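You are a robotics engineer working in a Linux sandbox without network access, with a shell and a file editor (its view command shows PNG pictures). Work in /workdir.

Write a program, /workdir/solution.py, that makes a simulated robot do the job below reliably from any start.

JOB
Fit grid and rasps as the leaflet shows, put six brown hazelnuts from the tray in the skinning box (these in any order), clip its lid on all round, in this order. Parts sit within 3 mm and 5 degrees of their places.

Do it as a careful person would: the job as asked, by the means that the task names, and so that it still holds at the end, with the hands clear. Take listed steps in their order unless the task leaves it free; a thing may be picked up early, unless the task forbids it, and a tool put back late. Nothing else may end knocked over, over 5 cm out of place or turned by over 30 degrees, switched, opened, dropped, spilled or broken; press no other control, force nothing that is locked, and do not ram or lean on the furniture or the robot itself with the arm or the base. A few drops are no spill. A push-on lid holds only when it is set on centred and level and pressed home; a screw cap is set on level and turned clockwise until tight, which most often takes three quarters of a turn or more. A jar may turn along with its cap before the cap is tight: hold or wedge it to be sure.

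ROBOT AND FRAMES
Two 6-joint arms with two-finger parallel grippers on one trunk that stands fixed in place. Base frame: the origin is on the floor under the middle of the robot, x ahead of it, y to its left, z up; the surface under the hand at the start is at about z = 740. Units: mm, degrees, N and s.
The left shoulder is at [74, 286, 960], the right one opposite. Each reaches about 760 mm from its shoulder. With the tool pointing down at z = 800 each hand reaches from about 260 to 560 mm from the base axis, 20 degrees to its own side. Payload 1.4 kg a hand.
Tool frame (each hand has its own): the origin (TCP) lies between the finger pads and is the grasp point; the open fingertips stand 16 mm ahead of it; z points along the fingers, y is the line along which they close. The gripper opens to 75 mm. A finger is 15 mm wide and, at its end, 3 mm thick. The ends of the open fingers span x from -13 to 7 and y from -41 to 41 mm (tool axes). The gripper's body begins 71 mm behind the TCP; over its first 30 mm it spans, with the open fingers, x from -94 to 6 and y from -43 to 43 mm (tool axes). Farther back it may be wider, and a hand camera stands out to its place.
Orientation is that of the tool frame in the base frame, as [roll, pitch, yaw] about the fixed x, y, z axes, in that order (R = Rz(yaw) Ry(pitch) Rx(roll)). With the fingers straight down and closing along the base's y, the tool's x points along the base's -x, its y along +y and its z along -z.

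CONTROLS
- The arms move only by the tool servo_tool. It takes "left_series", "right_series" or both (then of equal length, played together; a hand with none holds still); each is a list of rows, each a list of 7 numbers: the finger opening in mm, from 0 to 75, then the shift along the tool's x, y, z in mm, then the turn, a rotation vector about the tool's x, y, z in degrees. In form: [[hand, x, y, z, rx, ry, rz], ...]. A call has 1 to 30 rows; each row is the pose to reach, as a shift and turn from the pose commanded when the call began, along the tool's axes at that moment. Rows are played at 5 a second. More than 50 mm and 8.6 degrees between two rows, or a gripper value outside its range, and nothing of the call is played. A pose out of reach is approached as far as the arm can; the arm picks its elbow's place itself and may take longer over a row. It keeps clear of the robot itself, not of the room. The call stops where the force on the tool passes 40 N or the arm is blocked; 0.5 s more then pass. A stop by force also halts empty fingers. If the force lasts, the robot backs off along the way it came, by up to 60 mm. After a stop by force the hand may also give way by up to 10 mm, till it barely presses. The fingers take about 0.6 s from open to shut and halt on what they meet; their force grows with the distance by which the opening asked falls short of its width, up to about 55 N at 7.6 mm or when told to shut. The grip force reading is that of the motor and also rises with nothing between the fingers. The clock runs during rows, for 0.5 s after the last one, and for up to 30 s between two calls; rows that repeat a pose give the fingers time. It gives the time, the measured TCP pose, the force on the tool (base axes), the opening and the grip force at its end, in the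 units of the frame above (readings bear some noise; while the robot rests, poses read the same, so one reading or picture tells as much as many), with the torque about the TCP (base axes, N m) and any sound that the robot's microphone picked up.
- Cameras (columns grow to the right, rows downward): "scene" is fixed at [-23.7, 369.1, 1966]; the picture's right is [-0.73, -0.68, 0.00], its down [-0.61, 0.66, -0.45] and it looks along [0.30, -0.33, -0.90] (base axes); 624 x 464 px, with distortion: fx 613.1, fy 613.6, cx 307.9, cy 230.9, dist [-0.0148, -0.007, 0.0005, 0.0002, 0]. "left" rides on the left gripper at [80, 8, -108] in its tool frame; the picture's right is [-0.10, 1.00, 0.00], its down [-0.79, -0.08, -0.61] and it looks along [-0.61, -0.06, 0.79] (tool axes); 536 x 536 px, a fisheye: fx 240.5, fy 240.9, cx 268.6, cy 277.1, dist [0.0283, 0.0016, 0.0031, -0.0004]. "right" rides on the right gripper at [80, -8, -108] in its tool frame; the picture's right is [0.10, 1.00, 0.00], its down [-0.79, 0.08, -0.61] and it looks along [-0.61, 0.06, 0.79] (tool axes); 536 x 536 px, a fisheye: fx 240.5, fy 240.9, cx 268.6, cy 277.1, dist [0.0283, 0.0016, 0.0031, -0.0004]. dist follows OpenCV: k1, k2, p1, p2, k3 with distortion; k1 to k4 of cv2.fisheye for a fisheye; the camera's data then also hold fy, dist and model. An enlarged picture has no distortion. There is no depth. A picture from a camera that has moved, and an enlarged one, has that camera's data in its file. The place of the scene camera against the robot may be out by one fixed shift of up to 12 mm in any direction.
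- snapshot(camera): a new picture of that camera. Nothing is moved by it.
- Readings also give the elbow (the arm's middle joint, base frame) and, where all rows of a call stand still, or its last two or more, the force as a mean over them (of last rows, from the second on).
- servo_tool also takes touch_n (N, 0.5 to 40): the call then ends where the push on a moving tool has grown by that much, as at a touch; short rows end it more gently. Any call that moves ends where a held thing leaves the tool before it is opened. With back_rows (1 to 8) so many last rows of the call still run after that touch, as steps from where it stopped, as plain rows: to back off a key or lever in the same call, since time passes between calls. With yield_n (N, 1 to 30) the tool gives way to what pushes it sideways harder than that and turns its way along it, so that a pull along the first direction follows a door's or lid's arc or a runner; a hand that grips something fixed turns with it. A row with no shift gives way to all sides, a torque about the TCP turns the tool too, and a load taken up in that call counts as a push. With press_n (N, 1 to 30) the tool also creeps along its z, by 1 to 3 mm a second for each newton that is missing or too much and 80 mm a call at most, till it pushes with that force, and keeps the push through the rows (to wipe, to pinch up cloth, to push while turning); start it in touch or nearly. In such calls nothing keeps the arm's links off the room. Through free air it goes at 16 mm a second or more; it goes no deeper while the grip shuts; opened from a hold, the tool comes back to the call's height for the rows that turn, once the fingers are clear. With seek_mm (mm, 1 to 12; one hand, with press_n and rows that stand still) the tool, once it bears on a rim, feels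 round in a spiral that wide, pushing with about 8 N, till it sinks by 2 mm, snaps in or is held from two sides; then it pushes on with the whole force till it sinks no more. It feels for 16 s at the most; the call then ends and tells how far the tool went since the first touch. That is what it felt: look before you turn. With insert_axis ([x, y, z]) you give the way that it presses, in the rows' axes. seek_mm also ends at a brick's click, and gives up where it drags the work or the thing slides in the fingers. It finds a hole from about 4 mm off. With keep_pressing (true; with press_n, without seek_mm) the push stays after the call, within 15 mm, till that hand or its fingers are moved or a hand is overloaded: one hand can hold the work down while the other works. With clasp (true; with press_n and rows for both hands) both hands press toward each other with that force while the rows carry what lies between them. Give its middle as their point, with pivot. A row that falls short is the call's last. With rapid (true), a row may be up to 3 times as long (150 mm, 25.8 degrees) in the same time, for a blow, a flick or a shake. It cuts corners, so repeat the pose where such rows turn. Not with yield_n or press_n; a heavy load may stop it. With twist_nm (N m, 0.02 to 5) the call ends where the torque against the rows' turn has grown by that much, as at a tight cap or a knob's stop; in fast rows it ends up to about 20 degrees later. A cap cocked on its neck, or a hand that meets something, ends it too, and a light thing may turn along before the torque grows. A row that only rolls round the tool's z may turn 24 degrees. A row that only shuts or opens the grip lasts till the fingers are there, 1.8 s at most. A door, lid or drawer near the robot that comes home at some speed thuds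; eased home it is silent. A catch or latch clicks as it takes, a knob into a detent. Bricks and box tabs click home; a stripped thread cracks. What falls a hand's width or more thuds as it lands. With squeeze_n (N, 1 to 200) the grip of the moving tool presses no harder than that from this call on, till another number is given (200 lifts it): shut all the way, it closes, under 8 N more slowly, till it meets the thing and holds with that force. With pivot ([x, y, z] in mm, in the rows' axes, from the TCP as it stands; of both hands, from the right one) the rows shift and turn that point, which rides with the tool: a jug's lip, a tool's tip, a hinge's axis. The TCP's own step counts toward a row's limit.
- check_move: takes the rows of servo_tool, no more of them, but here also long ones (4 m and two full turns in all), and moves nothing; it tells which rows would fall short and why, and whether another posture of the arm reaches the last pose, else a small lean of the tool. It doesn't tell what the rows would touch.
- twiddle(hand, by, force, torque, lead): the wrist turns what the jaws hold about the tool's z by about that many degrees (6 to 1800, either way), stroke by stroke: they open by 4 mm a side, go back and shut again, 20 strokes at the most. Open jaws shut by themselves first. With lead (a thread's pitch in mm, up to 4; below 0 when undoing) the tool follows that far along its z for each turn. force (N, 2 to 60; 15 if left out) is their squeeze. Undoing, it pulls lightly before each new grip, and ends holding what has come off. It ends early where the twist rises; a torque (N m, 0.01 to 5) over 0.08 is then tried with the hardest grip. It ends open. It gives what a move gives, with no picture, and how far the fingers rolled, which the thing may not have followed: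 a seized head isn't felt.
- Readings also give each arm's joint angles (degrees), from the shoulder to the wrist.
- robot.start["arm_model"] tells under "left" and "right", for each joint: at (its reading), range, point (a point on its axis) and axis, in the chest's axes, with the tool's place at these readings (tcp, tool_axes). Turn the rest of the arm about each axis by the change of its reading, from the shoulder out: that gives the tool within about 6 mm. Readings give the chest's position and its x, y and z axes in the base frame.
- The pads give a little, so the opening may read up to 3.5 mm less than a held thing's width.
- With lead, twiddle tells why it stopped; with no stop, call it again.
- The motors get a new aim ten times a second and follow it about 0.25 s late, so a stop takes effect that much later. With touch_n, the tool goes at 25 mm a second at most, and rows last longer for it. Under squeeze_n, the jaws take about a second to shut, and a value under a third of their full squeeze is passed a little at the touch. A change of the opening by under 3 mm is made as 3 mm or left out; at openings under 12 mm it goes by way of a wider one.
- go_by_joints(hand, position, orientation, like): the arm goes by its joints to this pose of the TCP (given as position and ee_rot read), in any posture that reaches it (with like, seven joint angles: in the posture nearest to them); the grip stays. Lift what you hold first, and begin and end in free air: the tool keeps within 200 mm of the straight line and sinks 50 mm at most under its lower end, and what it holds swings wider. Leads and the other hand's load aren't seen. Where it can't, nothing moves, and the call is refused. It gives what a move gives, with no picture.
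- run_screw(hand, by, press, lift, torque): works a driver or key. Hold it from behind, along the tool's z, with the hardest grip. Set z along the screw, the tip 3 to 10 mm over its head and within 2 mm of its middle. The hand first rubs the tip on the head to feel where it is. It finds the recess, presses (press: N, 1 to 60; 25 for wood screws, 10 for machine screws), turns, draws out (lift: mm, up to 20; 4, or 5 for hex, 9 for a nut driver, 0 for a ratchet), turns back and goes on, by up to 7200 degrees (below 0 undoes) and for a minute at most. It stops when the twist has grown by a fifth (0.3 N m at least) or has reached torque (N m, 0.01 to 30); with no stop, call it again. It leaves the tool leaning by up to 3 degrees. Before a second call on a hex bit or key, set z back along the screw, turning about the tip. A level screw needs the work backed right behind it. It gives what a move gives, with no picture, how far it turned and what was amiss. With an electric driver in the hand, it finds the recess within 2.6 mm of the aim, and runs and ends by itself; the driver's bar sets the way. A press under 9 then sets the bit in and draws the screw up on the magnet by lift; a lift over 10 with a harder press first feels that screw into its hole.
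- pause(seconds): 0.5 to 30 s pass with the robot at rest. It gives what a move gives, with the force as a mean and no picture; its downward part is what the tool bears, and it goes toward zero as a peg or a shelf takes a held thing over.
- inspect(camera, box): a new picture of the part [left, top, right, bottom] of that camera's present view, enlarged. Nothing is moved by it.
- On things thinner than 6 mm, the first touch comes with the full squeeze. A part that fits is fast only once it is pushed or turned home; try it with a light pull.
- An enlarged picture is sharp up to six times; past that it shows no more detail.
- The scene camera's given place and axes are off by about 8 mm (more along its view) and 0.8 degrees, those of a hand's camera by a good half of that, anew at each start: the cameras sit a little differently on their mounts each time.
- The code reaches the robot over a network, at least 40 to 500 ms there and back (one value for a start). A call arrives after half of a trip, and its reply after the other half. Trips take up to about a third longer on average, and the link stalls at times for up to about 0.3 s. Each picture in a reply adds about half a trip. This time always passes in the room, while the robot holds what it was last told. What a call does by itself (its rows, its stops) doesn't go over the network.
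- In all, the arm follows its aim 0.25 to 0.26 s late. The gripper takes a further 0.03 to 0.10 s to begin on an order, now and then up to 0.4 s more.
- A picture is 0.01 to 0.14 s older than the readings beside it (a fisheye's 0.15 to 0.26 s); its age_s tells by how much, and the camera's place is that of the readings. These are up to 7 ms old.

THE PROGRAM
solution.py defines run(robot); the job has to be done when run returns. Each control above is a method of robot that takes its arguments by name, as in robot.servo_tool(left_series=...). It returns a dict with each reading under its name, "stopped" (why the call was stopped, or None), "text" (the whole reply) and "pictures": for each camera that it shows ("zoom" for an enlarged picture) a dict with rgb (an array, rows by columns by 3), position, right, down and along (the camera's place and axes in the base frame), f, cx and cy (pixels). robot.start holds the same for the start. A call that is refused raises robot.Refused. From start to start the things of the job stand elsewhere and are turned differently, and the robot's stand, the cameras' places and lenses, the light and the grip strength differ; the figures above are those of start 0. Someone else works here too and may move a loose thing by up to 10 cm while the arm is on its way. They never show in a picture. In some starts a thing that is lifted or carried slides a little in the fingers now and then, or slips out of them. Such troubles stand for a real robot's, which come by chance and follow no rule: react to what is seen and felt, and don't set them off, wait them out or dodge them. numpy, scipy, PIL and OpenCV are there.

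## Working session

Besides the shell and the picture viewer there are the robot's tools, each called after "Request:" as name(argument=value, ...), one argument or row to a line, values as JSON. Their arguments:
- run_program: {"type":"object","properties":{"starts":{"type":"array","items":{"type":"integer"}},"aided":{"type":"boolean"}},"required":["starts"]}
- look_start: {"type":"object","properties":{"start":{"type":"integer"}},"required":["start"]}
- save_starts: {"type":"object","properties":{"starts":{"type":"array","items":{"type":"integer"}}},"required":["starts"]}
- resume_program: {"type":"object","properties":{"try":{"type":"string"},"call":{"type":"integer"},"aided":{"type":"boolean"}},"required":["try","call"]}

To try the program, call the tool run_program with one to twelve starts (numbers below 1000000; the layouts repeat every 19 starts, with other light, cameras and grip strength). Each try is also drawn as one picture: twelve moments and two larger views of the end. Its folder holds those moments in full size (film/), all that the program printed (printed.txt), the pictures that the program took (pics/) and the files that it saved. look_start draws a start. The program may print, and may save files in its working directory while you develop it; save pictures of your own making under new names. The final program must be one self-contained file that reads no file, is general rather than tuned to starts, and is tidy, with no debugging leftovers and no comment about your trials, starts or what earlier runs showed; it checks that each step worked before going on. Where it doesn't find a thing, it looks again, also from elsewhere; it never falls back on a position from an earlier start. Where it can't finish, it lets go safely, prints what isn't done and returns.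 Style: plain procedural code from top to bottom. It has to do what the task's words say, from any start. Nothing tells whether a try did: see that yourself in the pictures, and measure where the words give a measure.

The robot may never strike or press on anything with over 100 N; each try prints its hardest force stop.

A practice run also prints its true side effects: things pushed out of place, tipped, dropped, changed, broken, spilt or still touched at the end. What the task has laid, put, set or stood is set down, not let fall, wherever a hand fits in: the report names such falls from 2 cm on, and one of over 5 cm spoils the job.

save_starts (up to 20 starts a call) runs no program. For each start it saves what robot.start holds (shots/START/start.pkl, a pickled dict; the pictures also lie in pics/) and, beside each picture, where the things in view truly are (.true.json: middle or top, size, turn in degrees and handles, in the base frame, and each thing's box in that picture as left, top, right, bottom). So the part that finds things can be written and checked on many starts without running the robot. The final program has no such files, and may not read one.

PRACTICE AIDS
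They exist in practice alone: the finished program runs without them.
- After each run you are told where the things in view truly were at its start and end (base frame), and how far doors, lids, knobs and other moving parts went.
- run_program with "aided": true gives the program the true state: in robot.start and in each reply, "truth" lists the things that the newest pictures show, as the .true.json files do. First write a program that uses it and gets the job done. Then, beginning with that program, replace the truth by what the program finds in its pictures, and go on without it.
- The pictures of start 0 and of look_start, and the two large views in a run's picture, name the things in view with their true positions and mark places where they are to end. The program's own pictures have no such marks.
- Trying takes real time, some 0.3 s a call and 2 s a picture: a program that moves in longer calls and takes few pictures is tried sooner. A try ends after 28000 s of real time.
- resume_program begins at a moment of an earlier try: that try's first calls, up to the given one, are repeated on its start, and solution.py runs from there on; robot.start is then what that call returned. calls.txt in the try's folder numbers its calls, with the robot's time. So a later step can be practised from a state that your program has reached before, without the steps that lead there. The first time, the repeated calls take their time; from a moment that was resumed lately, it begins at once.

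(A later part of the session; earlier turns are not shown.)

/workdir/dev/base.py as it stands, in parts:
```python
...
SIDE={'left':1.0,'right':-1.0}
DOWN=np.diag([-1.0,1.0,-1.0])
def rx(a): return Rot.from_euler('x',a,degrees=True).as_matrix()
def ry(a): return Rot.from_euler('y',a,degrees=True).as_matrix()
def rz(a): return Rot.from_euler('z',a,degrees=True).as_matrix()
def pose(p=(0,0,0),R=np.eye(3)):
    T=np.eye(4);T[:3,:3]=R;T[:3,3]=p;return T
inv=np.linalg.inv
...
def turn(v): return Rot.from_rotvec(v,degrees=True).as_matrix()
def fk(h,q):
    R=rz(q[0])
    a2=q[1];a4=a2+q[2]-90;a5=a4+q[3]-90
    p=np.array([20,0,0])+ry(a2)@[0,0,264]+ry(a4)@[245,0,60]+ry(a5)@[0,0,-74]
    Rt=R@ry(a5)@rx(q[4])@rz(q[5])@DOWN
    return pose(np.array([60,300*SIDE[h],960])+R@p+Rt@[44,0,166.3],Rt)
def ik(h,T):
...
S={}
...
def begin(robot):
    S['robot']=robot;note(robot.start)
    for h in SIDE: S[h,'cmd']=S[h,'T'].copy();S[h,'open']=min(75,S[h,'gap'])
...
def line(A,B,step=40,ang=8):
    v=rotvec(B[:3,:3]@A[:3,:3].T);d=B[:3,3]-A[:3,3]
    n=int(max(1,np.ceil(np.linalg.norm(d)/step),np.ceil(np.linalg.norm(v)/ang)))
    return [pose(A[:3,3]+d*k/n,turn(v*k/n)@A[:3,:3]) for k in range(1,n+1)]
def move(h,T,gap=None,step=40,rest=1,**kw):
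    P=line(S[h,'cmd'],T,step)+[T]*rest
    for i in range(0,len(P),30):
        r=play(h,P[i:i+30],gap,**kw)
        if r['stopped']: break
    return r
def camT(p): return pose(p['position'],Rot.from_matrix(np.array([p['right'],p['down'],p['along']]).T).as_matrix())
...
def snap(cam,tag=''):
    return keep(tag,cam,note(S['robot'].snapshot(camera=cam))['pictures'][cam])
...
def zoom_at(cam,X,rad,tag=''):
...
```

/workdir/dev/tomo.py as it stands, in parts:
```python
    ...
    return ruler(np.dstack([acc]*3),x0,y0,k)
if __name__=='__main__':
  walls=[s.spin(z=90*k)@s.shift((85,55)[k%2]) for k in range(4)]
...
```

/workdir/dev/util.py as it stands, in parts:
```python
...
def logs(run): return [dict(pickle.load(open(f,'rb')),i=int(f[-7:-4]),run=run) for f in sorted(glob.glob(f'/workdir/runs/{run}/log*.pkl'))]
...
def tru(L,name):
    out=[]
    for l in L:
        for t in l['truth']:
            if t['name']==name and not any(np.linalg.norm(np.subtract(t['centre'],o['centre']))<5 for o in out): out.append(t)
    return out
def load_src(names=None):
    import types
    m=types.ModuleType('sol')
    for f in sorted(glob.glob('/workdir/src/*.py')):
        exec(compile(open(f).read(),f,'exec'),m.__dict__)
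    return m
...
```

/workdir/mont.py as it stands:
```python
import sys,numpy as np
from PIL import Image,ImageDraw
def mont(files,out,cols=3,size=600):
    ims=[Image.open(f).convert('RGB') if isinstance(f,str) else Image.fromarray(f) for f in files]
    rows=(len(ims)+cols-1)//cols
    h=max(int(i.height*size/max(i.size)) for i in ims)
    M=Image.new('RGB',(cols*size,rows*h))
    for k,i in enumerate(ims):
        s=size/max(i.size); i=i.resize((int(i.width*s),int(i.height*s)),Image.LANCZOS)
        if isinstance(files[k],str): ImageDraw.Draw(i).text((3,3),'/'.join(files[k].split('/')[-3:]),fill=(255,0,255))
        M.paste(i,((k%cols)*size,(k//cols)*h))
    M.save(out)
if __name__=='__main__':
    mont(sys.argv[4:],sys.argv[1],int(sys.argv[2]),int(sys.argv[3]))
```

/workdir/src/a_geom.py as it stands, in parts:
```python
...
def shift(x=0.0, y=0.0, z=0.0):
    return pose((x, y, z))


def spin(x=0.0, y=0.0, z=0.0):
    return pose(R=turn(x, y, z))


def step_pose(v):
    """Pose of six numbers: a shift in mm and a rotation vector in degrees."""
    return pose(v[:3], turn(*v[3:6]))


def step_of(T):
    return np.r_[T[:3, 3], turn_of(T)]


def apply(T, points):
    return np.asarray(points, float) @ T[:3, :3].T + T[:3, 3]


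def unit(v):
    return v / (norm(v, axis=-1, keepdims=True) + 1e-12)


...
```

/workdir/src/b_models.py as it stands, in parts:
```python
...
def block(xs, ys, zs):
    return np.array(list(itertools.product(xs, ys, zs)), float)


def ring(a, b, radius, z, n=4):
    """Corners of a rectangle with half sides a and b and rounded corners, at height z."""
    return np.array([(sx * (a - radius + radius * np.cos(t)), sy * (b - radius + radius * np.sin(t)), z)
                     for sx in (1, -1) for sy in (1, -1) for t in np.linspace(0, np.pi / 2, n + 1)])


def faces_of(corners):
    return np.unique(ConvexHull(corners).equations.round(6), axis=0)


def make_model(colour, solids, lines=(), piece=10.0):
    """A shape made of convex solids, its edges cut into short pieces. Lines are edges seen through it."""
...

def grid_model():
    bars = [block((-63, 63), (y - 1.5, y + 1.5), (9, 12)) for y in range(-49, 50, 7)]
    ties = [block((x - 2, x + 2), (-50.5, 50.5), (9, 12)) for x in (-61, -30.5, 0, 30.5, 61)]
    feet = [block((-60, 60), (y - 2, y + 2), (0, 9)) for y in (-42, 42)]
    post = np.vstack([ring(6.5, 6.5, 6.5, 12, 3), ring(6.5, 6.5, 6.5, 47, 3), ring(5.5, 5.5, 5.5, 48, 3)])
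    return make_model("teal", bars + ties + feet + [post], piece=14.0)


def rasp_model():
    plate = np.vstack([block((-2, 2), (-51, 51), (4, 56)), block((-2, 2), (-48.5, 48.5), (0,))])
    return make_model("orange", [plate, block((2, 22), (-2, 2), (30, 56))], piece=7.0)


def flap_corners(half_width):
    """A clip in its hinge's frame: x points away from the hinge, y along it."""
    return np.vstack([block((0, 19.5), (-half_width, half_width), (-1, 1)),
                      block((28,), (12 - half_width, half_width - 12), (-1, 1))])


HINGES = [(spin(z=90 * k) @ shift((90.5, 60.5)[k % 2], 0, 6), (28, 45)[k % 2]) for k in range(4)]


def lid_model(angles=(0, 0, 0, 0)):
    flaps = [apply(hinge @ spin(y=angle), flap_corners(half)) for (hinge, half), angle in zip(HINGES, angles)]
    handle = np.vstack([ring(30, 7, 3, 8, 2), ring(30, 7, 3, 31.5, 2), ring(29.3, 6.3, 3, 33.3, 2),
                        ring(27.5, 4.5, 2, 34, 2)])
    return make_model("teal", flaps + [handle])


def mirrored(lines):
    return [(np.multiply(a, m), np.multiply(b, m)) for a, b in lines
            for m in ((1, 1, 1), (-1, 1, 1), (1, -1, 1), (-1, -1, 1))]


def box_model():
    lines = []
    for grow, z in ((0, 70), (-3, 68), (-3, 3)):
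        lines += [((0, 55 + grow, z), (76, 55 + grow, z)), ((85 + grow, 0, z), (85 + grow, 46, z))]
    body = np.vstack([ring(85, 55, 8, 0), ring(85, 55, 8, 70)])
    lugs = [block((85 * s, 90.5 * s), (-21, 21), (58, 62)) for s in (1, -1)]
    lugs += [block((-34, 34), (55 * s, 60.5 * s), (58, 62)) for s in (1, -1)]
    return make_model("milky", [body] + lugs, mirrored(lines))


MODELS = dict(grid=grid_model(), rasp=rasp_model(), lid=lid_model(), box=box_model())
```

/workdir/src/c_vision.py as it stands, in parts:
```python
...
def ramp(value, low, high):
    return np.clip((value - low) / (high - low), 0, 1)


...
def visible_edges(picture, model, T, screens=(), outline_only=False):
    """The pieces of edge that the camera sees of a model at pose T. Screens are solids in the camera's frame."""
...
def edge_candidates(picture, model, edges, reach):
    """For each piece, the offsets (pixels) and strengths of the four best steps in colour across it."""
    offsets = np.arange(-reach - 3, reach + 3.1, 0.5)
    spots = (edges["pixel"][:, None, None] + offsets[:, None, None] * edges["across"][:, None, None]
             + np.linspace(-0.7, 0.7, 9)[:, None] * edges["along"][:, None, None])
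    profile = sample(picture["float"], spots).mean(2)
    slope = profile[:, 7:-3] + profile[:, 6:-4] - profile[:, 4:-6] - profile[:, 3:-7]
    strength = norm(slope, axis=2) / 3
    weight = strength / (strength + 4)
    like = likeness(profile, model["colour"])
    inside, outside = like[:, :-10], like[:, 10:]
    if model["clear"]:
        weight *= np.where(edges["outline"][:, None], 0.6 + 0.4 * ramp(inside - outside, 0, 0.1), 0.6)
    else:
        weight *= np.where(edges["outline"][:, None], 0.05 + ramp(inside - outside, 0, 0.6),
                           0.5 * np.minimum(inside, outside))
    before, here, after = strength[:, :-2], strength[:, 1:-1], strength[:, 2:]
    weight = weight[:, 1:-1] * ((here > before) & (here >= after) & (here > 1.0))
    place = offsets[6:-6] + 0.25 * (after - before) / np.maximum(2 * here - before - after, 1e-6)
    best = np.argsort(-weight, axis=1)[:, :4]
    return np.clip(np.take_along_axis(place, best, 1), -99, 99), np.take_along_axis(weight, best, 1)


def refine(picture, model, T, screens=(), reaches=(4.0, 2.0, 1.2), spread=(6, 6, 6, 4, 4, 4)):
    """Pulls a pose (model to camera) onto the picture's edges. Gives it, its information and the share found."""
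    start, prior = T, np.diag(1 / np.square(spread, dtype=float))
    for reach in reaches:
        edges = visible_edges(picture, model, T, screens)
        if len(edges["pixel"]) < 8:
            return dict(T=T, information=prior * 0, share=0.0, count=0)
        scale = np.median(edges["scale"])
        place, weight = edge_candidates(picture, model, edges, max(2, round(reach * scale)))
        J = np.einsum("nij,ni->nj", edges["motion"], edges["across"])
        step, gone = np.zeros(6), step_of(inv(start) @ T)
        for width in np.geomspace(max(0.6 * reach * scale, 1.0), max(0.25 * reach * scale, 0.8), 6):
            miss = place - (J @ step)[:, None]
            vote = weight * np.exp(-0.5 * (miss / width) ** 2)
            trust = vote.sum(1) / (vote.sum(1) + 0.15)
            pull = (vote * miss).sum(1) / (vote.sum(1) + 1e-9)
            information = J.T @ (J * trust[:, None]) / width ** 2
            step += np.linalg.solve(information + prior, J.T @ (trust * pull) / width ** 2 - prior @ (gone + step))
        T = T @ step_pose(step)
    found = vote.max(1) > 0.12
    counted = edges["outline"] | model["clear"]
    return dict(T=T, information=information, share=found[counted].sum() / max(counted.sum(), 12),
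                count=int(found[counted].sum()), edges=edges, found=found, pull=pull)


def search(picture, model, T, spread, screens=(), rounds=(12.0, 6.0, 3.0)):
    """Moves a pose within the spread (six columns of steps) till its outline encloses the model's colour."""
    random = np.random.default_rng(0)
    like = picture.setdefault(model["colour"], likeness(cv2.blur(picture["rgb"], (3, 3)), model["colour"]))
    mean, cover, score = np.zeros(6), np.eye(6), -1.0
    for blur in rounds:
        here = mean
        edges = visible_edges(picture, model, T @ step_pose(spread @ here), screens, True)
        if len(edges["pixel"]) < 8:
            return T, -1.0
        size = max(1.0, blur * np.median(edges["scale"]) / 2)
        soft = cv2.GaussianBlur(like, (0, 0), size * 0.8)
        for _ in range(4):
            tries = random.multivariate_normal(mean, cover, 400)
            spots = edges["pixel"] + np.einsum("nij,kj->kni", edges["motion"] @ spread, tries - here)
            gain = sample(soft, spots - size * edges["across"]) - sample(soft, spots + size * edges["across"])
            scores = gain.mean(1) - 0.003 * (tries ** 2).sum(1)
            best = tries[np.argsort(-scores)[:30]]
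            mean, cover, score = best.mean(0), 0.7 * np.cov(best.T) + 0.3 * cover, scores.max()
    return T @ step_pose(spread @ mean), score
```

```bash
cd /workdir; cat > dev/e3.py <<'E'
LIM=np.array([[-140,140],[-85,115],[20,172],[-85,85],[-85,85],[-115,115]])
def ok(h,T):
    q=ik(h,T)
    return q is not None and np.all(q>LIM[:,0]) and np.all(q<LIM[:,1])
def run(robot):
    begin(robot)
    rng=np.random.default_rng(1)
    tr={t['name']:np.array(t['centre']) for t in S['truth'] if 'centre' in t}
    park={h:pose([260,420*SIDE[h],980],rz(30*SIDE[h])@DOWN) for h in SIDE}
    for h in ['right','left']: move(h,park[h])
    for h,names in [('left',['skinning box lid','grid','skinning box','skinning box']),('right',['skinning box','grid'])]:
        for k in range(26):
            while True:
                X=tr[rng.choice(names)]+[rng.uniform(-70,10),rng.uniform(-70,70),0];X[2]=rng.uniform(860,940)
                az=np.degrees(np.arctan2(X[1]-300*SIDE[h],X[0]-60))
                T=pose(X,rz(az)@ry(-rng.uniform(0,35))@rx(rng.uniform(-20,20)*(k%3>0))@rz(rng.uniform(-110,110))@DOWN)
                if all(ok(h,P) for P in line(S[h,'cmd'],T)): break
            move(h,T,rest=2)
            snap(h,'cal')
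            if k in (0,1):
                for d in ([1,1,1,1,1,1],[-1,-1,-1,-1,-1,-1]):
                    move(h,fk(h,ik(h,T)+np.array(d)*[2,2,-2,4,4,6]));move(h,T,rest=2);snap(h,'rep')
                for g in (75,40,8):
                    move(h,T,gap=g,rest=4);zoom_at(h,(S[h,'T']@[0,0,-15,1])[:3],65,'fingers')
                S[h,'open']=75
        move(h,park[h])
E
cat dev/base.py dev/e3.py > solution.py
```

```text
(no output)
```

Request:
run_program(
  starts=[9,2,17],
  aided=true,
)

```text
start 9: the program ran to its end; ended at 273 s after 156 calls; force stops 0; side effects: none; picture: runs/005_start9/film.png
truly, at the start (base frame, mm): skinning box middle [506.0, -85.0, 775.0], turned -79.0 degrees; grid middle [343.0, -80.0, 764.0], turned -86.0 degrees; rasp plate middle [515.0, -249.0, 776.0], turned -86.0 degrees; rasp plate middle [520.0, -309.0, 776.0], turned -86.0 degrees; brown hazelnut middle [384.0, -346.0, 749.0], turned 149.0 degrees; skinning box inside top [506.0, -85.0, 755.0], turned -79.0 degrees; brown hazelnut middle [390.0, -309.0, 749.0], turned -103.0 degrees; brown hazelnut middle [361.0, -285.0, 749.0], turned -65.0 degrees; brown hazelnut middle [358.0, -325.0, 749.0], turned 125.0 degrees; brown hazelnut middle [328.0, -343.0, 749.0], turned 14.0 degrees; brown hazelnut middle [331.0, -260.0, 749.0], turned 122.0 degrees; skinning box lid middle [409.0, 149.0, 757.0], turned 71.0 degrees; skinning box left clip middle [375.0, 51.0, 746.0], turned to 0.0 degrees (shut 0.0, open 90.0); burnt hazelnut middle [324.0, -302.0, 749.0], turned 176.0 degrees; skinning box back clip middle [340.0, 173.0, 746.0], turned to 0.0 degrees (shut 0.0, open 90.0); tray middle [356.0, -306.0, 748.0], turned -92.0 degrees
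truly, at the end (base frame, mm): skinning box middle [506.0, -85.0, 775.0], turned -79.0 degrees; grid middle [343.0, -80.0, 764.0], turned -86.0 degrees; rasp plate middle [515.0, -249.0, 776.0], turned -86.0 degrees; rasp plate middle [520.0, -309.0, 776.0], turned -86.0 degrees; brown hazelnut middle [384.0, -346.0, 749.0], turned 149.0 degrees; skinning box inside top [506.0, -85.0, 755.0], turned -79.0 degrees; brown hazelnut middle [390.0, -309.0, 749.0], turned -103.0 degrees; brown hazelnut middle [361.0, -285.0, 749.0], turned -65.0 degrees; brown hazelnut middle [358.0, -325.0, 749.0], turned 125.0 degrees; brown hazelnut middle [328.0, -343.0, 749.0], turned 14.0 degrees; brown hazelnut middle [331.0, -260.0, 749.0], turned 122.0 degrees; skinning box lid middle [409.0, 149.0, 757.0], turned 71.0 degrees; burnt hazelnut middle [324.0, -302.0, 749.0], turned 176.0 degrees; tray middle [356.0, -306.0, 748.0], turned -92.0 degrees; burnt hazelnut middle [390.0, -267.0, 749.0], turned -118.0 degrees; skinning box right clip middle [443.0, 246.0, 746.0], turned to 0.0 degrees (shut 0.0, open 90.0)
truly, parts that move: skinning box left clip turns from 0 (shut) to 90 (open) degrees: 0 at the start, 0 to 0 on the way, 0 at the end; skinning box back clip turns from 0 (shut) to 90 (open) degrees: 0 at the start, 0 to 0 on the way, 0 at the end; skinning box right clip turns from 0 (shut) to 90 (open) degrees: 0 at the start, 0 to 0 on the way, 0 at the end; skinning box front clip turns from 0 (shut) to 90 (open) degrees: 0 at the start, 0 to 0 on the way, 0 at the end

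start 2: the program ran to its end; ended at 208 s after 156 calls; force stops 0; side effects: none; picture: runs/005_start2/film.png
truly, at the start (base frame, mm): skinning box middle [503.0, 54.0, 775.0], turned 77.0 degrees; grid middle [330.0, 64.0, 764.0], turned -102.0 degrees; rasp plate middle [532.0, -182.0, 776.0], turned -88.0 degrees; rasp plate middle [555.0, -237.0, 776.0], turned 79.0 degrees; brown hazelnut middle [387.0, -189.0, 749.0], turned -103.0 degrees; skinning box inside top [503.0, 54.0, 755.0], turned 77.0 degrees; brown hazelnut middle [381.0, -226.0, 749.0], turned 149.0 degrees; brown hazelnut middle [325.0, -222.0, 749.0], turned 14.0 degrees; brown hazelnut middle [358.0, -165.0, 749.0], turned -66.0 degrees; brown hazelnut middle [356.0, -204.0, 749.0], turned 125.0 degrees; brown hazelnut middle [328.0, -139.0, 749.0], turned 122.0 degrees; skinning box lid middle [398.0, 302.0, 757.0], turned 111.0 degrees; burnt hazelnut middle [321.0, -181.0, 749.0], turned 176.0 degrees; tray middle [353.0, -185.0, 748.0], turned -92.0 degrees; burnt hazelnut middle [387.0, -147.0, 749.0], turned -119.0 degrees; skinning box left clip middle [435.0, 206.0, 746.0], turned to 0.0 degrees (shut 0.0, open 90.0)
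truly, at the end (base frame, mm): skinning box middle [503.0, 54.0, 775.0], turned 77.0 degrees; grid middle [330.0, 64.0, 764.0], turned -102.0 degrees; rasp plate middle [532.0, -182.0, 776.0], turned -88.0 degrees; rasp plate middle [555.0, -237.0, 776.0], turned 79.0 degrees; brown hazelnut middle [387.0, -189.0, 749.0], turned -103.0 degrees; skinning box inside top [503.0, 54.0, 755.0], turned 77.0 degrees; brown hazelnut middle [381.0, -226.0, 749.0], turned 149.0 degrees; brown hazelnut middle [325.0, -222.0, 749.0], turned 14.0 degrees; brown hazelnut middle [358.0, -165.0, 749.0], turned -66.0 degrees; brown hazelnut middle [356.0, -204.0, 749.0], turned 125.0 degrees; brown hazelnut middle [328.0, -139.0, 749.0], turned 122.0 degrees; skinning box lid middle [398.0, 302.0, 757.0], turned 111.0 degrees; skinning box right clip middle [360.0, 398.0, 746.0], turned to 0.0 degrees (shut 0.0, open 90.0); skinning box back clip middle [329.0, 275.0, 746.0], turned to 0.0 degrees (shut 0.0, open 90.0); skinning box front clip middle [466.0, 329.0, 746.0], turned to 0.0 degrees (shut 0.0, open 90.0); burnt hazelnut middle [321.0, -181.0, 749.0], turned 176.0 degrees
truly, parts that move: skinning box left clip turns from 0 (shut) to 90 (open) degrees: 0 at the start, 0 to 0 on the way, 0 at the end; skinning box back clip turns from 0 (shut) to 90 (open) degrees: 0 at the start, 0 to 0 on the way, 0 at the end; skinning box right clip turns from 0 (shut) to 90 (open) degrees: 0 at the start, 0 to 0 on the way, 0 at the end; skinning box front clip turns from 0 (shut) to 90 (open) degrees: 0 at the start, 0 to 0 on the way, 0 at the end

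start 17: the program ran to its end; ended at 217 s after 156 calls; force stops 0; side effects: none; picture: runs/005_start17/film.png
truly, at the start (base frame, mm): skinning box middle [525.0, -15.0, 775.0], turned -86.0 degrees; grid middle [376.0, -75.0, 764.0], turned -177.0 degrees; rasp plate middle [583.0, -194.0, 776.0], turned -85.0 degrees; rasp plate middle [584.0, -236.0, 776.0], turned 100.0 degrees; brown hazelnut middle [430.0, -224.0, 749.0], turned -62.0 degrees; skinning box inside top [525.0, -15.0, 755.0], turned -86.0 degrees; brown hazelnut middle [457.0, -284.0, 749.0], turned 152.0 degrees; brown hazelnut middle [400.0, -283.0, 749.0], turned 17.0 degrees; brown hazelnut middle [430.0, -264.0, 749.0], turned 128.0 degrees; brown hazelnut middle [399.0, -201.0, 749.0], turned 125.0 degrees; brown hazelnut middle [461.0, -247.0, 749.0], turned -99.0 degrees; skinning box lid middle [485.0, 242.0, 757.0], turned 113.0 degrees; burnt hazelnut middle [394.0, -243.0, 749.0], turned 180.0 degrees; tray middle [427.0, -245.0, 748.0], turned -89.0 degrees; burnt hazelnut middle [458.0, -204.0, 749.0], turned -115.0 degrees; skinning box back clip middle [417.0, 213.0, 746.0], turned to 0.0 degrees (shut 0.0, open 90.0)
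truly, at the end (base frame, mm): skinning box middle [525.0, -15.0, 775.0], turned -86.0 degrees; grid middle [376.0, -75.0, 764.0], turned -177.0 degrees; rasp plate middle [583.0, -194.0, 776.0], turned -85.0 degrees; rasp plate middle [584.0, -236.0, 776.0], turned 100.0 degrees; brown hazelnut middle [430.0, -224.0, 749.0], turned -62.0 degrees; skinning box inside top [525.0, -15.0, 755.0], turned -86.0 degrees; brown hazelnut middle [457.0, -284.0, 749.0], turned 152.0 degrees; brown hazelnut middle [400.0, -283.0, 749.0], turned 17.0 degrees; brown hazelnut middle [430.0, -264.0, 749.0], turned 128.0 degrees; brown hazelnut middle [399.0, -201.0, 749.0], turned 125.0 degrees; brown hazelnut middle [461.0, -247.0, 749.0], turned -99.0 degrees; skinning box lid middle [485.0, 242.0, 757.0], turned 113.0 degrees; skinning box right clip middle [444.0, 337.0, 746.0], turned to 0.0 degrees (shut 0.0, open 90.0); burnt hazelnut middle [394.0, -243.0, 749.0], turned 180.0 degrees; tray middle [427.0, -245.0, 748.0], turned -89.0 degrees; skinning box back clip middle [417.0, 213.0, 746.0], turned to 0.0 degrees (shut 0.0, open 90.0)
truly, parts that move: skinning box back clip turns from 0 (shut) to 90 (open) degrees: 0 at the start, 0 to 0 on the way, 0 at the end; skinning box right clip turns from 0 (shut) to 90 (open) degrees: 0 at the start, 0 to 0 on the way, 0 at the end; skinning box left clip turns from 0 (shut) to 90 (open) degrees: 0 at the start, 0 to 0 on the way, 0 at the end; skinning box front clip turns from 0 (shut) to 90 (open) degrees: 0 at the start, 0 to 0 on the way, 0 at the end
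```

```bash
cd /workdir/src; python3 - <<'E'
import re
s=open('b_models.py').read()
a=s.index('def grid_model');b=s.index('def mirrored')
s=s[:a]+'''def grid_model():
    bars = [block((-63, 63), (y - 1.5, y + 1.5), (11.4, 12)) for y in range(-49, 50, 7)]
    ties = [block((x - 2, x + 2), (-50.5, 50.5), (11.4, 12)) for x in (-61, -30.5, 0, 30.5, 61)]
    post = np.vstack([ring(6.6, 6.6, 6.6, 12, 3), ring(6.6, 6.6, 6.6, 47.3, 3), ring(5.6, 5.6, 5.6, 48.3, 3)])
    model = make_model("teal", bars + ties + [post], piece=14.0)
    return dict(model, rough=make_model("teal", [block((-63, 63), (-50.5, 50.5), (9, 12)), post]))


def rasp_model():
    plate = np.vstack([block((-2, 2), (-51, 51), (2.5, 56)), block((-2, 2), (-48.5, 48.5), (0,))])
    return make_model("orange", [plate, block((2, 22), (-2, 2), (30, 56))], piece=7.0)


def flap_corners(half_width):
    """A clip's outer face in its hinge's frame: x points away from the hinge, y along it."""
    return np.vstack([block((0, 19.6), (-half_width, half_width), (0.6, 1)),
                      block((28.7,), (12 - half_width, half_width - 12), (0.6, 1))])


HINGES = [(spin(z=90 * k) @ shift((90, 60)[k % 2], 0, 6), (28, 45)[k % 2]) for k in range(4)]


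def lid_model(angles=(0, 0, 0, 0)):
    flaps = [apply(hinge @ spin(y=angle), flap_corners(half)) for (hinge, half), angle in zip(HINGES, angles)]
    handle = np.vstack([ring(30, 7, 3, 10.2, 2), ring(30, 7, 3, 31, 2), ring(29.1, 6.1, 2.1, 33.1, 2),
                        ring(27, 4, 0.3, 34, 2)])
    return make_model("teal", flaps + [handle])


'''+s[b:]
a=s.index('def box_model');b=s.index('MODELS =')
s=s[:a]+'''def box_model():
    lines = []
    for inset, z in ((2.0, 68.9), (1.7, 4.2)):
        lines += [((0, 55 - inset, z), (76, 55 - inset, z)), ((85 - inset, 0, z), (85 - inset, 46, z))]
    body = np.vstack([ring(85, 55, 7, 1.5, 3), ring(85, 55, 7, 69.5, 3)])
    lugs = [block((85 * s, 90.7 * s), (-20.8, 20.8), (60.4, 64.2)) for s in (1, -1)]
    lugs += [block((-33.8, 33.8), (55 * s, 60.7 * s), (60.4, 64.2)) for s in (1, -1)]
    return make_model("milky", [body] + lugs, mirrored(lines))


'''+s[b:]
open('b_models.py','w').write(s)
s=open('c_vision.py').read()
s=s.replace('0.05 + ramp(inside - outside, 0, 0.6),','0.05 + 0.3 * inside + 0.65 * ramp(inside - outside, 0, 0.6),')
s=s.replace('''    random = np.random.default_rng(0)
''','''    random, model = np.random.default_rng(0), model.get("rough", model)
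''')
open('c_vision.py','w').write(s)
E
cd ../dev; cat > t2.py <<'E'
from util import *
import base,time
s=load_src();np.set_printoptions(precision=2,suppress=True,linewidth=170)
N={'grid':'grid','skinning box':'box','skinning box lid':'lid'}
def fing(g):
    o=[s.block((-100,10),(-62,62),(-200,-52))]
    for k in (1,-1):
        o.append(np.vstack([s.block((-12,10),(k*(g/2-3),k*(g/2+6)),(19,)),s.block((-60,10),(k*(g/2-3),k*(g/2+24)),(-45,-60))]))
    return o
for run in sys.argv[1:]:
  L=logs(run);out=[];E={h:np.eye(4) for h in s.SIDE}
  Ws={N[k]:s.pose([*tru(L,k)[0]['centre'][:2],740],s.turn(z=tru(L,k)[0]['yaw'])) for k in N}
  for l in L:
    if l['tag']=='fingers' or l['cam']=='scene': continue
    p=l['pic'];p['float']=p['rgb'].astype(np.float32);C=base.camT(p);h=l['cam'];G=l[h+'T']
    scr=[s.faces_of(s.apply(s.inv(C)@G,c)) for c in fing(75)]
    fs={}
    for n,W in Ws.items():
        T0=s.inv(C)@W;A=s.inv(W)@G;m=s.MODELS[n]
        e=s.visible_edges(p,m.get('rough',m),T0,scr,True)
        if len(e['pixel'])<45 or s.norm(T0[:3,3])>420: continue
        sp=np.array([s.step_of(A@s.step_pose(v)@s.inv(A)) for v in np.diag([8,8,8,3,3,3.])]).T
        T,sc=s.search(p,m,T0,sp,scr)
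        f=s.refine(p,m,T,scr,reaches=(2.5,2,1.2,1.2) if n=='grid' else (4,3,2,1.2,1.2))
        if f['share']>.7: fs[n]={k:f[k] for k in ('T','information','share','count')}
        else: print(run,l['i'],n,round(sc,2),round(f['share'],2))
    out.append(dict(i=l['i'],h=h,tag=l['tag'],zoom=bool(l['box']),G=G,q=l[h+'q'],cmd=l[h+'cmd'],C=C,fs=fs))
  pickle.dump((Ws,out),open(f'cal_{run}.pkl','wb'))
  print(run,len(out),sum(len(o['fs']) for o in out))
E
export OMP_NUM_THREADS=1; python3 t2.py 005_start9 005_start2 004_start5 > s1.txt & python3 t2.py 005_start17 004_start9 004_start3 >s2.txt; wait; cat s1.txt s2.txt | tail -30
cat > t3.py <<'E'
from util import *
import base
from scipy.optimize import least_squares
s=load_src();np.set_printoptions(precision=2,suppress=True,linewidth=190)
def joints(h,q):
    B=np.array([60,300*s.SIDE[h],960.]);R1=s.turn(z=q[0]);y=R1[:,1]
    R2=R1@s.turn(y=q[1]);R4=R2@s.turn(y=q[2]-90);R5=R4@s.turn(y=q[3]-90);R6=R5@s.turn(x=q[4]);R7=R6@s.turn(z=q[5])
    p2=B+R1@[20,0,0];p4=p2+R2@[0,0,264];p5=p4+R4@[245,0,60];w=p5+R5@[0,0,-74]
    return [B,p2,p4,p5,w,w],[s.UP,y,y,y,R5[:,0],R6[:,2]],[R1,R2,R4,R5,R6,R7]
def basis(o,kinds):
    P,A,R=joints(o['h'],o['q']);G=o['G'];t=G[:3,3];Rt=G[:3,:3]
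    rot=lambda p,a:np.r_[Rt.T@np.cross(a,t-p)*np.pi/180,Rt.T@a]
    tr=lambda a:np.r_[Rt.T@a,0,0,0]
    J=[rot(p,a) for p,a in zip(P,A)]
    masses=[(1,1.2,(P[1]+P[2])/2),(2,.85,(P[2]+P[3])/2+R[2]@[0,0,25]),(3,.46,P[3]+R[3]@[50,0,-55]),(4,.35,P[4]),(5,.7,P[4]+R[5]@[0,0,-70])]
    tau=[sum(m*9.81e-3*np.cross(c-P[j],-s.UP)@A[j] for k,m,c in masses if k>=j) for j in range(6)]
    o['tau']=np.array(tau);o['J']=np.array(J).T
    cols=[j*3 for j in J]
    if 'g' in kinds: cols+=[J[j]*tau[j]*[0,.3,.3,1,1][j] for j in (1,2,3,4)]
    if 'b' in kinds: cols+=[J[j]*np.tanh(tau[j]/.03)*.5 for j in (3,4)]
    if 's' in kinds: cols+=[J[j]*(o['q'][j]-[0,40,70,50,0,0][j])/50 for j in range(6)]
    if 'c' in kinds: cols+=[J[j]*f(np.radians(o['q'][j])) for j in range(6) for f in (np.sin,np.cos)]
    if 'f' in kinds: cols+=[J[j]*(o['q']-base.ik(o['h'],o['cmd']))[j] for j in range(6)]
    if 'm' in kinds: cols+=[tr(a)*3 for a in np.eye(3)]+[rot(P[0],a) for a in np.eye(3)[:2]]
    if 'l' in kinds: cols+=[tr(s.unit(P[j+1]-P[j]))*3 for j in (0,1,2,3)]
    if 'a' in kinds: cols+=[c for j in range(5) for a in R[j].T for c in (tr(a)*2,rot(P[j],a)*.5)]
    return np.array(cols).T
def adj(T):
    R=T[:3,:3];p=T[:3,3];K=np.array([[0,-p[2],p[1]],[p[2],0,-p[0]],[-p[1],p[0],0]])
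    return np.block([[R,K@R*np.pi/180],[np.zeros((3,3)),R]])
def fit(run,h,kinds,show=False):
    Ws,O=pickle.load(open(f'cal_{run}.pkl','rb'));O=[o for o in O if o['h']==h and o['fs']]
    Bs=[basis(o,kinds) for o in O];nb=Bs[0].shape[1];names=list(Ws);n0=nb+6+18
    x=np.zeros(n0+6*len(O));sm=np.array([3,3,3,.5,.5,.5]);so=np.array([.4,.4,.4,.1,.1,.4]);sn=np.array([1.5,1.5,1.5,.4,.4,.4])
    for it in range(8):
        H=np.eye(len(x));g=-x.copy();chi=[]
        for k,(o,B) in enumerate(zip(O,Bs)):
            sl=slice(n0+6*k,n0+6*k+6)
            G=o['G']@s.step_pose(B@x[:nb])@s.step_pose(sn*x[sl]);C=G@s.inv(o['G'])@o['C']@s.step_pose(sm*x[nb:nb+6])
            for n,f in o['fs'].items():
                j=nb+6+6*names.index(n);W=Ws[n]@s.step_pose(so*x[j:j+6])
                r=s.step_of(s.inv(W)@C@f['T'])
                J=np.zeros((6,len(x)));a=adj(s.inv(W)@G);J[:,:nb]=a@B;J[:,sl]=a*sn;J[:,nb:nb+6]=adj(s.inv(W)@C)*sm;J[:,j:j+6]=-np.diag(so)
                L=s.inv(s.inv(f['information'])*2+np.diag([.15,.15,.3,.1,.1,.05])**2)
                c=r@L@r;L=L/(1+c/20) if it>2 else L;chi.append(c);o.setdefault('r',{})[n]=r
                H+=J.T@L@J;g-=J.T@L@r
        x+=np.linalg.solve(H,g)
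    res=x[n0:].reshape(-1,6)*sn
    print(run,h,kinds.ljust(6),res.std(0),'cost %.1f %.1f'%((x[:n0]**2).sum(),(x[n0:]**2).sum()),'chi',np.percentile(chi,[50,90]))
    if show: print('    off',x[:6]*3,x[6:nb],'mount',x[nb:nb+6]*sm,'obj z',x[nb+8:n0:6]*.4)
    return O,res,x
if __name__=='__main__':
  for run in ['005_start9','005_start2','005_start17']:
    for h in s.SIDE:
        for k in ['','g','gb','gbs','gbf','gbm','gbl','gbcma']: fit(run,h,k,k=='gb')
E
python3 t3.py
```

```text
005_start9 37 lid 0.24 0.6
005_start9 71 lid 0.31 0.58
005_start9 72 lid 0.21 0.66
005_start9 60 94
005_start2 60 78
004_start5 30 25
005_start17 60 86
004_start9 30 27
004_start3 30 28
005_start9 left        [2.49 1.98 1.46 0.34 0.33 0.19] cost 87.1 212.4 chi [   1.91 6194.86]
005_start9 left g      [2.38 1.97 1.09 0.32 0.33 0.19] cost 85.5 189.8 chi [   1.98 4851.41]
005_start9 left gb     [2.37 1.98 1.08 0.32 0.33 0.19] cost 85.7 189.1 chi [   1.89 4872.62]
    off [ 1.9   3.1  -3.45  6.25 -0.13  2.85] [-0.34  0.01  0.52 -0.14  0.35  0.15] mount [-1.21 -5.45  6.56  0.03 -0.01  0.04] obj z [-0.78  0.25  0.57]
005_start9 left gbs    [1.97 1.91 1.04 0.28 0.29 0.23] cost 88.2 154.8 chi [   1.76 5153.8 ]
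005_start9 left gbf    [2.55 1.96 1.09 0.31 0.35 0.19] cost 88.5 202.0 chi [   1.77 1293.67]
005_start9 left gbm    [1.01 0.9  0.55 0.18 0.18 0.17] cost 62.3 45.6 chi [   0.91 4172.1 ]
005_start9 left gbl    [2.32 1.98 0.94 0.3  0.32 0.19] cost 78.8 178.5 chi [   1.86 4461.29]
005_start9 left gbcma  [1.34 0.91 0.51 0.18 0.18 0.18] cost 54.9 56.4 chi [   0.8 1676.9]
005_start9 right        [0.93 0.9  0.73 0.24 0.19 0.14] cost 23.5 48.9 chi [ 1.28 11.73]
005_start9 right g      [0.83 0.77 0.53 0.23 0.15 0.14] cost 23.7 37.3 chi [ 1.31 11.56]
005_start9 right gb     [0.84 0.78 0.53 0.23 0.15 0.14] cost 23.6 37.5 chi [ 1.31 11.6 ]
    off [ 0.81  1.15 -1.13  1.42 -3.13  1.17] [-0.2   0.07  0.39  0.09  0.08  0.05] mount [-1.88 -3.23 -4.09  0.29  0.17  0.25] obj z [-0.94  0.4   0.44]
005_start9 right gbs    [0.7  0.59 0.43 0.23 0.15 0.16] cost 20.8 30.8 chi [ 1.25 11.52]
005_start9 right gbf    [0.72 0.75 0.43 0.21 0.15 0.11] cost 23.4 31.0 chi [ 1.3  11.88]
005_start9 right gbm    [0.57 0.57 0.47 0.21 0.14 0.13] cost 21.7 26.4 chi [ 1.27 11.33]
005_start9 right gbl    [0.77 0.74 0.49 0.22 0.15 0.14] cost 23.9 34.3 chi [ 1.39 10.9 ]
005_start9 right gbcma  [0.56 0.48 0.4  0.2  0.14 0.12] cost 20.5 23.1 chi [ 1.19 11.17]
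005_start2 left        [0.73 0.81 0.49 0.18 0.23 0.15] cost 16.9 37.5 chi [0.2  2.57]
005_start2 left g      [0.73 0.79 0.48 0.17 0.22 0.14] cost 16.7 35.9 chi [0.21 2.47]
005_start2 left gb     [0.74 0.79 0.49 0.17 0.23 0.14] cost 16.3 36.1 chi [0.21 2.45]
    off [-0.21 -0.32  0.27  0.13  0.56 -1.47] [ 0.13 -0.13  0.21  0.37  0.01  0.11] mount [ 2.71  5.78  1.75 -0.35  0.22  0.02] obj z [-0.22  0.23 -0.02]
005_start2 left gbs    [0.53 0.53 0.52 0.13 0.18 0.17] cost 15.8 24.9 chi [0.22 2.6 ]
005_start2 left gbf    [0.69 0.72 0.47 0.16 0.22 0.14] cost 16.3 32.6 chi [0.19 2.46]
005_start2 left gbm    [0.48 0.5  0.4  0.09 0.14 0.12] cost 15.0 15.6 chi [0.18 2.01]
005_start2 left gbl    [0.71 0.77 0.49 0.17 0.22 0.14] cost 16.8 35.2 chi [0.2  2.49]
005_start2 left gbcma  [0.44 0.47 0.39 0.08 0.13 0.08] cost 15.5 12.8 chi [0.17 1.99]
005_start2 right        [1.06 1.09 0.9  0.16 0.16 0.12] cost 24.0 50.1 chi [0.77 4.48]
005_start2 right g      [0.89 0.88 0.67 0.16 0.18 0.11] cost 22.5 37.0 chi [0.71 4.21]
005_start2 right gb     [0.89 0.88 0.67 0.16 0.17 0.11] cost 22.5 37.1 chi [0.71 4.21]
    off [-0.56  1.52 -0.16  0.77  0.23  3.54] [-0.24 -0.49  0.57  0.1   0.04  0.04] mount [ 1.77  1.77 -0.94  0.16  0.13 -0.18] obj z [-0.92  0.5   0.31]
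005_start2 right gbs    [0.77 0.56 0.66 0.15 0.15 0.13] cost 19.3 27.9 chi [0.7  4.29]
005_start2 right gbf    [0.81 0.73 0.64 0.15 0.17 0.09] cost 21.8 30.7 chi [0.62 4.04]
005_start2 right gbm    [0.61 0.48 0.45 0.12 0.12 0.11] cost 21.3 17.1 chi [0.4  4.43]
005_start2 right gbl    [0.84 0.78 0.77 0.14 0.15 0.11] cost 20.3 32.9 chi [0.55 4.55]
005_start2 right gbcma  [0.55 0.45 0.37 0.1  0.1  0.1 ] cost 20.1 13.4 chi [0.37 4.64]
005_start17 left        [0.94 0.97 0.52 0.15 0.22 0.11] cost 32.7 43.6 chi [0.69 2.6 ]
005_start17 left g      [0.9  0.96 0.5  0.13 0.2  0.11] cost 32.7 39.6 chi [0.68 2.64]
005_start17 left gb     [0.86 0.94 0.52 0.13 0.2  0.11] cost 30.4 38.2 chi [0.75 2.66]
    off [ 0.63  0.58 -0.57  0.9  -0.54 -1.13] [ 0.05 -0.22  0.44  0.14  0.05  0.43] mount [-0.14 -4.96 -6.41  0.81 -0.04  0.02] obj z [-0.52  0.52 -0.01]
005_start17 left gbs    [0.66 0.84 0.54 0.12 0.17 0.12] cost 27.4 30.4 chi [0.78 2.8 ]
005_start17 left gbf    [0.78 0.85 0.51 0.13 0.19 0.09] cost 29.9 32.5 chi [0.74 2.62]
005_start17 left gbm    [0.59 0.59 0.39 0.1  0.13 0.1 ] cost 28.2 18.4 chi [0.76 2.74]
005_start17 left gbl    [0.85 0.94 0.52 0.13 0.2  0.11] cost 30.6 37.8 chi [0.79 2.64]
005_start17 left gbcma  [0.57 0.57 0.37 0.09 0.12 0.09] cost 28.1 16.3 chi [0.71 2.69]
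005_start17 right        [1.44 1.53 1.31 0.41 0.27 0.23] cost 58.2 132.8 chi [ 2.75 23.74]
005_start17 right g      [1.04 1.17 0.87 0.22 0.21 0.24] cost 50.7 67.8 chi [ 2.66 25.47]
005_start17 right gb     [1.05 1.13 0.88 0.22 0.21 0.23] cost 49.7 67.2 chi [ 2.67 25.13]
    off [ 0.58 -4.81  3.48 -3.6   0.87  4.43] [ 0.7   0.15  0.29  0.45 -0.2   0.25] mount [ 0.38  1.27 -1.69 -0.05  0.2  -0.01] obj z [-0.64  0.87  0.  ]
005_start17 right gbs    [0.84 0.93 0.87 0.23 0.2  0.25] cost 45.5 58.4 chi [ 2.77 24.34]
005_start17 right gbf    [1.02 1.08 0.86 0.23 0.2  0.22] cost 49.7 63.4 chi [ 2.73 24.84]
005_start17 right gbm    [0.67 0.77 0.56 0.19 0.19 0.17] cost 39.8 35.7 chi [ 2.21 18.72]
005_start17 right gbl    [0.85 0.92 0.77 0.22 0.21 0.22] cost 45.0 53.8 chi [ 2.62 18.05]
005_start17 right gbcma  [0.68 0.69 0.57 0.19 0.19 0.16] cost 36.3 33.8 chi [ 2.27 18.73]
```

```bash
cd /workdir/dev; sed -i "s/if 'm' in kinds: cols+=.*/if 'm' in kinds: cols+=[tr(a)*20 for a in np.eye(3)]\n    if 'r' in kinds: cols+=[rot(P[0],a)*2 for a in np.eye(3)[:2]]/; s/so=np.array(\[.4,.4,.4,/so=np.array([.4,.4,1,/; s/n0:6\]\*.4/n0:6]/" t3.py; python3 -c "
from t3 import *
for run in ['005_start9','005_start2','005_start17','004_start5','004_start3']:
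    for h in s.SIDE:
        for k in ['gm','gr','gmr','gmrb','gmrl'] if run[2]=='5' else ['gmr']: O,res,x=fit(run,h,k,k=='gmr')
        if run=='005_start2' and h=='left':
            for o,r in list(zip(O,res))[:6]: print('       ',o['i'],o['tag'],r,list(o['fs']))
        if run[2]=='4' and h=='left':
            for o,r in list(zip(O,res))[:12]: print('       ',o['i'],o['zoom'],r,list(o['fs']))
" | cut -c1-200
```

```text
005_start9 left gm     [0.96 0.8  0.43 0.21 0.18 0.16] cost 19.1 42.3 chi [   1.29 4006.26]
005_start9 left gr     [2.19 1.95 0.93 0.28 0.3  0.2 ] cost 85.6 165.6 chi [   2.17 5511.99]
005_start9 left gmr    [0.91 0.78 0.44 0.18 0.18 0.16] cost 19.3 39.2 chi [   1.21 4180.8 ]
    off [-0.44  0.34  0.24  5.61 -0.03  4.26] [ 0.07 -0.18  0.28  0.17  1.06  0.39 -0.28 -0.2  -0.24] mount [ 0.15 -1.22  3.38 -0.18  0.25  0.07] obj z [-0.92  0.13  0.66]
005_start9 left gmrb   [0.91 0.78 0.44 0.18 0.18 0.16] cost 19.2 39.2 chi [   1.11 4202.25]
005_start9 left gmrl   [0.9  0.75 0.47 0.18 0.18 0.16] cost 19.5 38.8 chi [   1.37 3946.76]
005_start9 right gm     [0.55 0.54 0.49 0.21 0.14 0.13] cost 12.8 26.1 chi [ 1.26 10.93]
005_start9 right gr     [0.76 0.68 0.52 0.22 0.15 0.15] cost 16.8 33.7 chi [ 1.38 11.12]
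005_start9 right gmr    [0.54 0.55 0.48 0.21 0.15 0.13] cost 12.7 25.9 chi [ 1.22 10.94]
    off [ 1.28  0.42 -0.36  0.9  -2.94  0.86] [-0.05  0.38  0.31  0.39  0.28 -0.09  0.12 -0.01 -0.11] mount [-1.68 -3.61 -3.91  0.17  0.13  0.22] obj z [-1.12  0.4   0.72]
005_start9 right gmrb   [0.56 0.55 0.48 0.21 0.14 0.13] cost 12.6 25.9 chi [ 1.24 11.  ]
005_start9 right gmrl   [0.53 0.52 0.46 0.21 0.15 0.13] cost 12.9 24.9 chi [ 1.23 11.21]
005_start2 left gm     [0.47 0.54 0.54 0.14 0.19 0.14] cost 15.8 24.5 chi [0.19 2.44]
005_start2 left gr     [0.51 0.56 0.39 0.09 0.13 0.13] cost 14.0 16.9 chi [0.24 1.87]
005_start2 left gmr    [0.46 0.51 0.39 0.09 0.13 0.12] cost 13.5 15.1 chi [0.23 2.01]
    off [-0.18 -0.04  0.48  0.15  0.23 -1.41] [ 0.17 -0.05  0.31  0.84  0.07 -0.06 -0.07  0.03 -0.47] mount [ 2.99  6.    1.71 -0.43  0.24  0.02] obj z [-0.65  0.31  0.36]
005_start2 left gmrb   [0.47 0.5  0.39 0.08 0.14 0.12] cost 12.8 15.2 chi [0.22 1.93]
005_start2 left gmrl   [0.43 0.49 0.39 0.09 0.13 0.11] cost 13.9 14.3 chi [0.24 1.96]
        2 rep [ 0.16  0.85 -0.69  0.06 -0.06 -0.03] ['box']
        3 rep [ 0.03  0.    1.39 -0.07 -0.2   0.08] ['box']
        7 cal [-0.61 -0.75 -0.08  0.03  0.05  0.03] ['box']
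        8 rep [ 0.4   0.27 -0.03 -0.1   0.21 -0.13] ['box']
        9 rep [-0.87 -1.04 -0.18 -0.02  0.06  0.08] ['box']
        13 cal [ 0.21  0.17  0.15 -0.02 -0.06 -0.17] ['grid']
005_start2 right gm     [0.71 0.45 0.75 0.12 0.13 0.11] cost 12.5 23.1 chi [0.42 4.57]
005_start2 right gr     [0.78 0.78 0.49 0.15 0.16 0.12] cost 16.4 29.2 chi [0.69 4.83]
005_start2 right gmr    [0.62 0.42 0.48 0.11 0.13 0.1 ] cost 11.9 16.9 chi [0.39 4.93]
    off [-0.41 -0.69  0.97  0.75  0.79  3.38] [ 0.16 -0.25  0.53  0.61  0.3   0.17 -0.13 -0.15 -0.31] mount [ 1.47  2.5  -1.47  0.06  0.15 -0.12] obj z [-1.17  0.73  0.42]
005_start2 right gmrb   [0.64 0.42 0.48 0.11 0.11 0.11] cost 11.4 16.7 chi [0.37 5.  ]
005_start2 right gmrl   [0.62 0.43 0.48 0.11 0.13 0.1 ] cost 11.9 16.8 chi [0.38 4.95]
005_start17 left gm     [0.58 0.67 0.69 0.12 0.16 0.11] cost 26.3 26.4 chi [0.76 2.64]
005_start17 left gr     [0.66 0.76 0.44 0.12 0.14 0.11] cost 26.5 24.7 chi [0.7 2.5]
005_start17 left gmr    [0.59 0.59 0.41 0.11 0.12 0.1 ] cost 23.7 18.4 chi [0.71 2.72]
    off [ 0.28  0.37  0.14  0.77 -0.83 -0.84] [ 0.03 -0.    0.21  1.08  0.21  0.03 -0.06  0.1  -0.3 ] mount [ 0.34 -4.24 -6.7   0.7   0.05  0.02] obj z [-1.1   0.58  0.52]
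005_start17 left gmrb   [0.6  0.57 0.42 0.11 0.12 0.1 ] cost 22.5 18.3 chi [0.75 2.74]
005_start17 left gmrl   [0.59 0.59 0.41 0.11 0.12 0.1 ] cost 23.8 18.3 chi [0.72 2.72]
005_start17 right gm     [0.74 0.84 0.72 0.23 0.2  0.21] cost 20.1 46.9 chi [ 2.58 21.85]
005_start17 right gr     [1.02 1.16 0.66 0.2  0.2  0.18] cost 38.8 56.8 chi [ 2.26 24.5 ]
005_start17 right gmr    [0.68 0.77 0.57 0.2  0.19 0.16] cost 19.4 36.4 chi [ 2.18 22.49]
    off [-0.21 -3.06  1.81 -3.14  1.61  4.51] [ 0.43 -0.27  0.58  0.22 -0.55  0.04 -0.13 -0.44 -0.2 ] mount [-0.38  0.72 -0.91  0.07  0.17  0.  ] obj z [-1.25  1.32  0.  ]
005_start17 right gmrb   [0.68 0.77 0.57 0.2  0.19 0.16] cost 19.4 36.4 chi [ 2.18 22.49]
005_start17 right gmrl   [0.69 0.72 0.57 0.19 0.19 0.16] cost 20.4 35.5 chi [ 2.22 23.5 ]
004_start5 left gmr    [0.38 0.54 0.23 0.11 0.09 0.11] cost 6.1 5.1 chi [0.09 0.67]
    off [-0.77  1.7   0.25 -1.35  3.04  0.13] [-0.01 -0.05  0.24  0.01 -0.17 -0.2   0.16 -0.04 -0.63] mount [ 1.28 -1.19 -0.57 -0.04  0.06 -0.06] obj z [-0.77 -0.1   0.86]
        6 False [ 0.01 -0.27  0.01  0.01 -0.06 -0.04] ['lid']
        7 True [-0.28  0.59  0.05  0.1   0.06 -0.11] ['lid']
        8 True [-0.16  0.02  0.24  0.07 -0.04  0.06] ['lid']
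        9 True [ 0.55  0.38  0.05  0.12 -0.13 -0.16] ['lid']
        10 False [-0.13  0.6  -0.1   0.1  -0.1   0.06] ['grid', 'lid']
        11 True [-0.24 -0.14  0.17 -0.07  0.12  0.07] ['grid']
        12 True [ 0.65 -0.48 -0.16 -0.07 -0.05  0.22] ['grid']
        13 True [ 0.05  0.12  0.1   0.14  0.07 -0.04] ['grid']
        14 False [-0.58 -0.81 -0.66 -0.19 -0.12  0.08] ['box']
        15 True [ 0.24 -0.88  0.04  0.01  0.07 -0.02] ['box']
        16 True [ 0.52  0.31  0.15  0.01 -0.02  0.07] ['box']
        17 True [-0.34  0.91  0.18 -0.2   0.13 -0.21] ['box']
004_start5 right gmr    [0.46 0.47 0.5  0.22 0.23 0.13] cost 8.4 10.5 chi [0.13 8.54]
    off [ 0.18  1.83  0.28 -1.31 -1.32 -3.16] [-0.01  0.09  0.01  0.03 -0.32 -0.03  0.22  0.16 -0.74] mount [ 0.89  0.7   2.36 -0.23  0.09  0.1 ] obj z [-0.57  0.09  0.48]
004_start3 left gmr    [0.59 0.65 0.61 0.15 0.21 0.09] cost 6.6 11.7 chi [0.15 0.95]
    off [-0.33  0.59 -0.45  1.23  0.77 -0.34] [ 0.18  0.07  0.7   0.05  0.29  0.03 -0.08  0.08 -0.45] mount [-1.98 -0.89 -1.26 -0.12  0.08  0.21] obj z [-0.75  0.18  0.58]
        6 False [-0.4   0.19 -0.68 -0.11 -0.02 -0.07] ['box', 'lid']
        7 True [ 0.05  0.37 -0.56  0.14 -0.09  0.01] ['lid']
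        8 True [-0.17  0.51  0.31  0.08  0.1   0.12] ['lid']
        9 True [ 0.43 -0.28  0.59  0.15 -0.19 -0.09] ['lid']
        10 False [-0.83 -0.1  -0.92 -0.13  0.02  0.1 ] ['grid', 'box', 'lid']
        11 True [-0.25 -0.46 -0.88 -0.13 -0.02  0.09] ['grid']
        12 True [ 0.28  0.36  0.35 -0.02 -0.17  0.12] ['grid']
        13 True [ 0.05 -0.35  0.13  0.09  0.08 -0.06] ['grid']
        14 False [ 1.18 -1.39  0.25 -0.32  0.5   0.03] ['box']
        15 True [ 1.    0.75  1.2  -0.03  0.1  -0.1 ] ['box']
        16 True [-0.76 -0.95  0.07  0.21 -0.02  0.03] ['box']
        17 True [-0.18  0.89  0.05 -0.1  -0.41 -0.12] ['box']
004_start3 right gmr    [0.77 0.44 0.44 0.14 0.16 0.06] cost 6.1 6.8 chi [0.24 4.16]
    off [ 0.1   1.05 -0.34  1.29  0.54  2.26] [ 0.15 -0.07  0.7   0.04  0.26 -0.13  0.07 -0.09 -0.6 ] mount [ 2.18  0.87 -0.54 -0.33  0.07 -0.19] obj z [-0.44  0.08  0.36]
```

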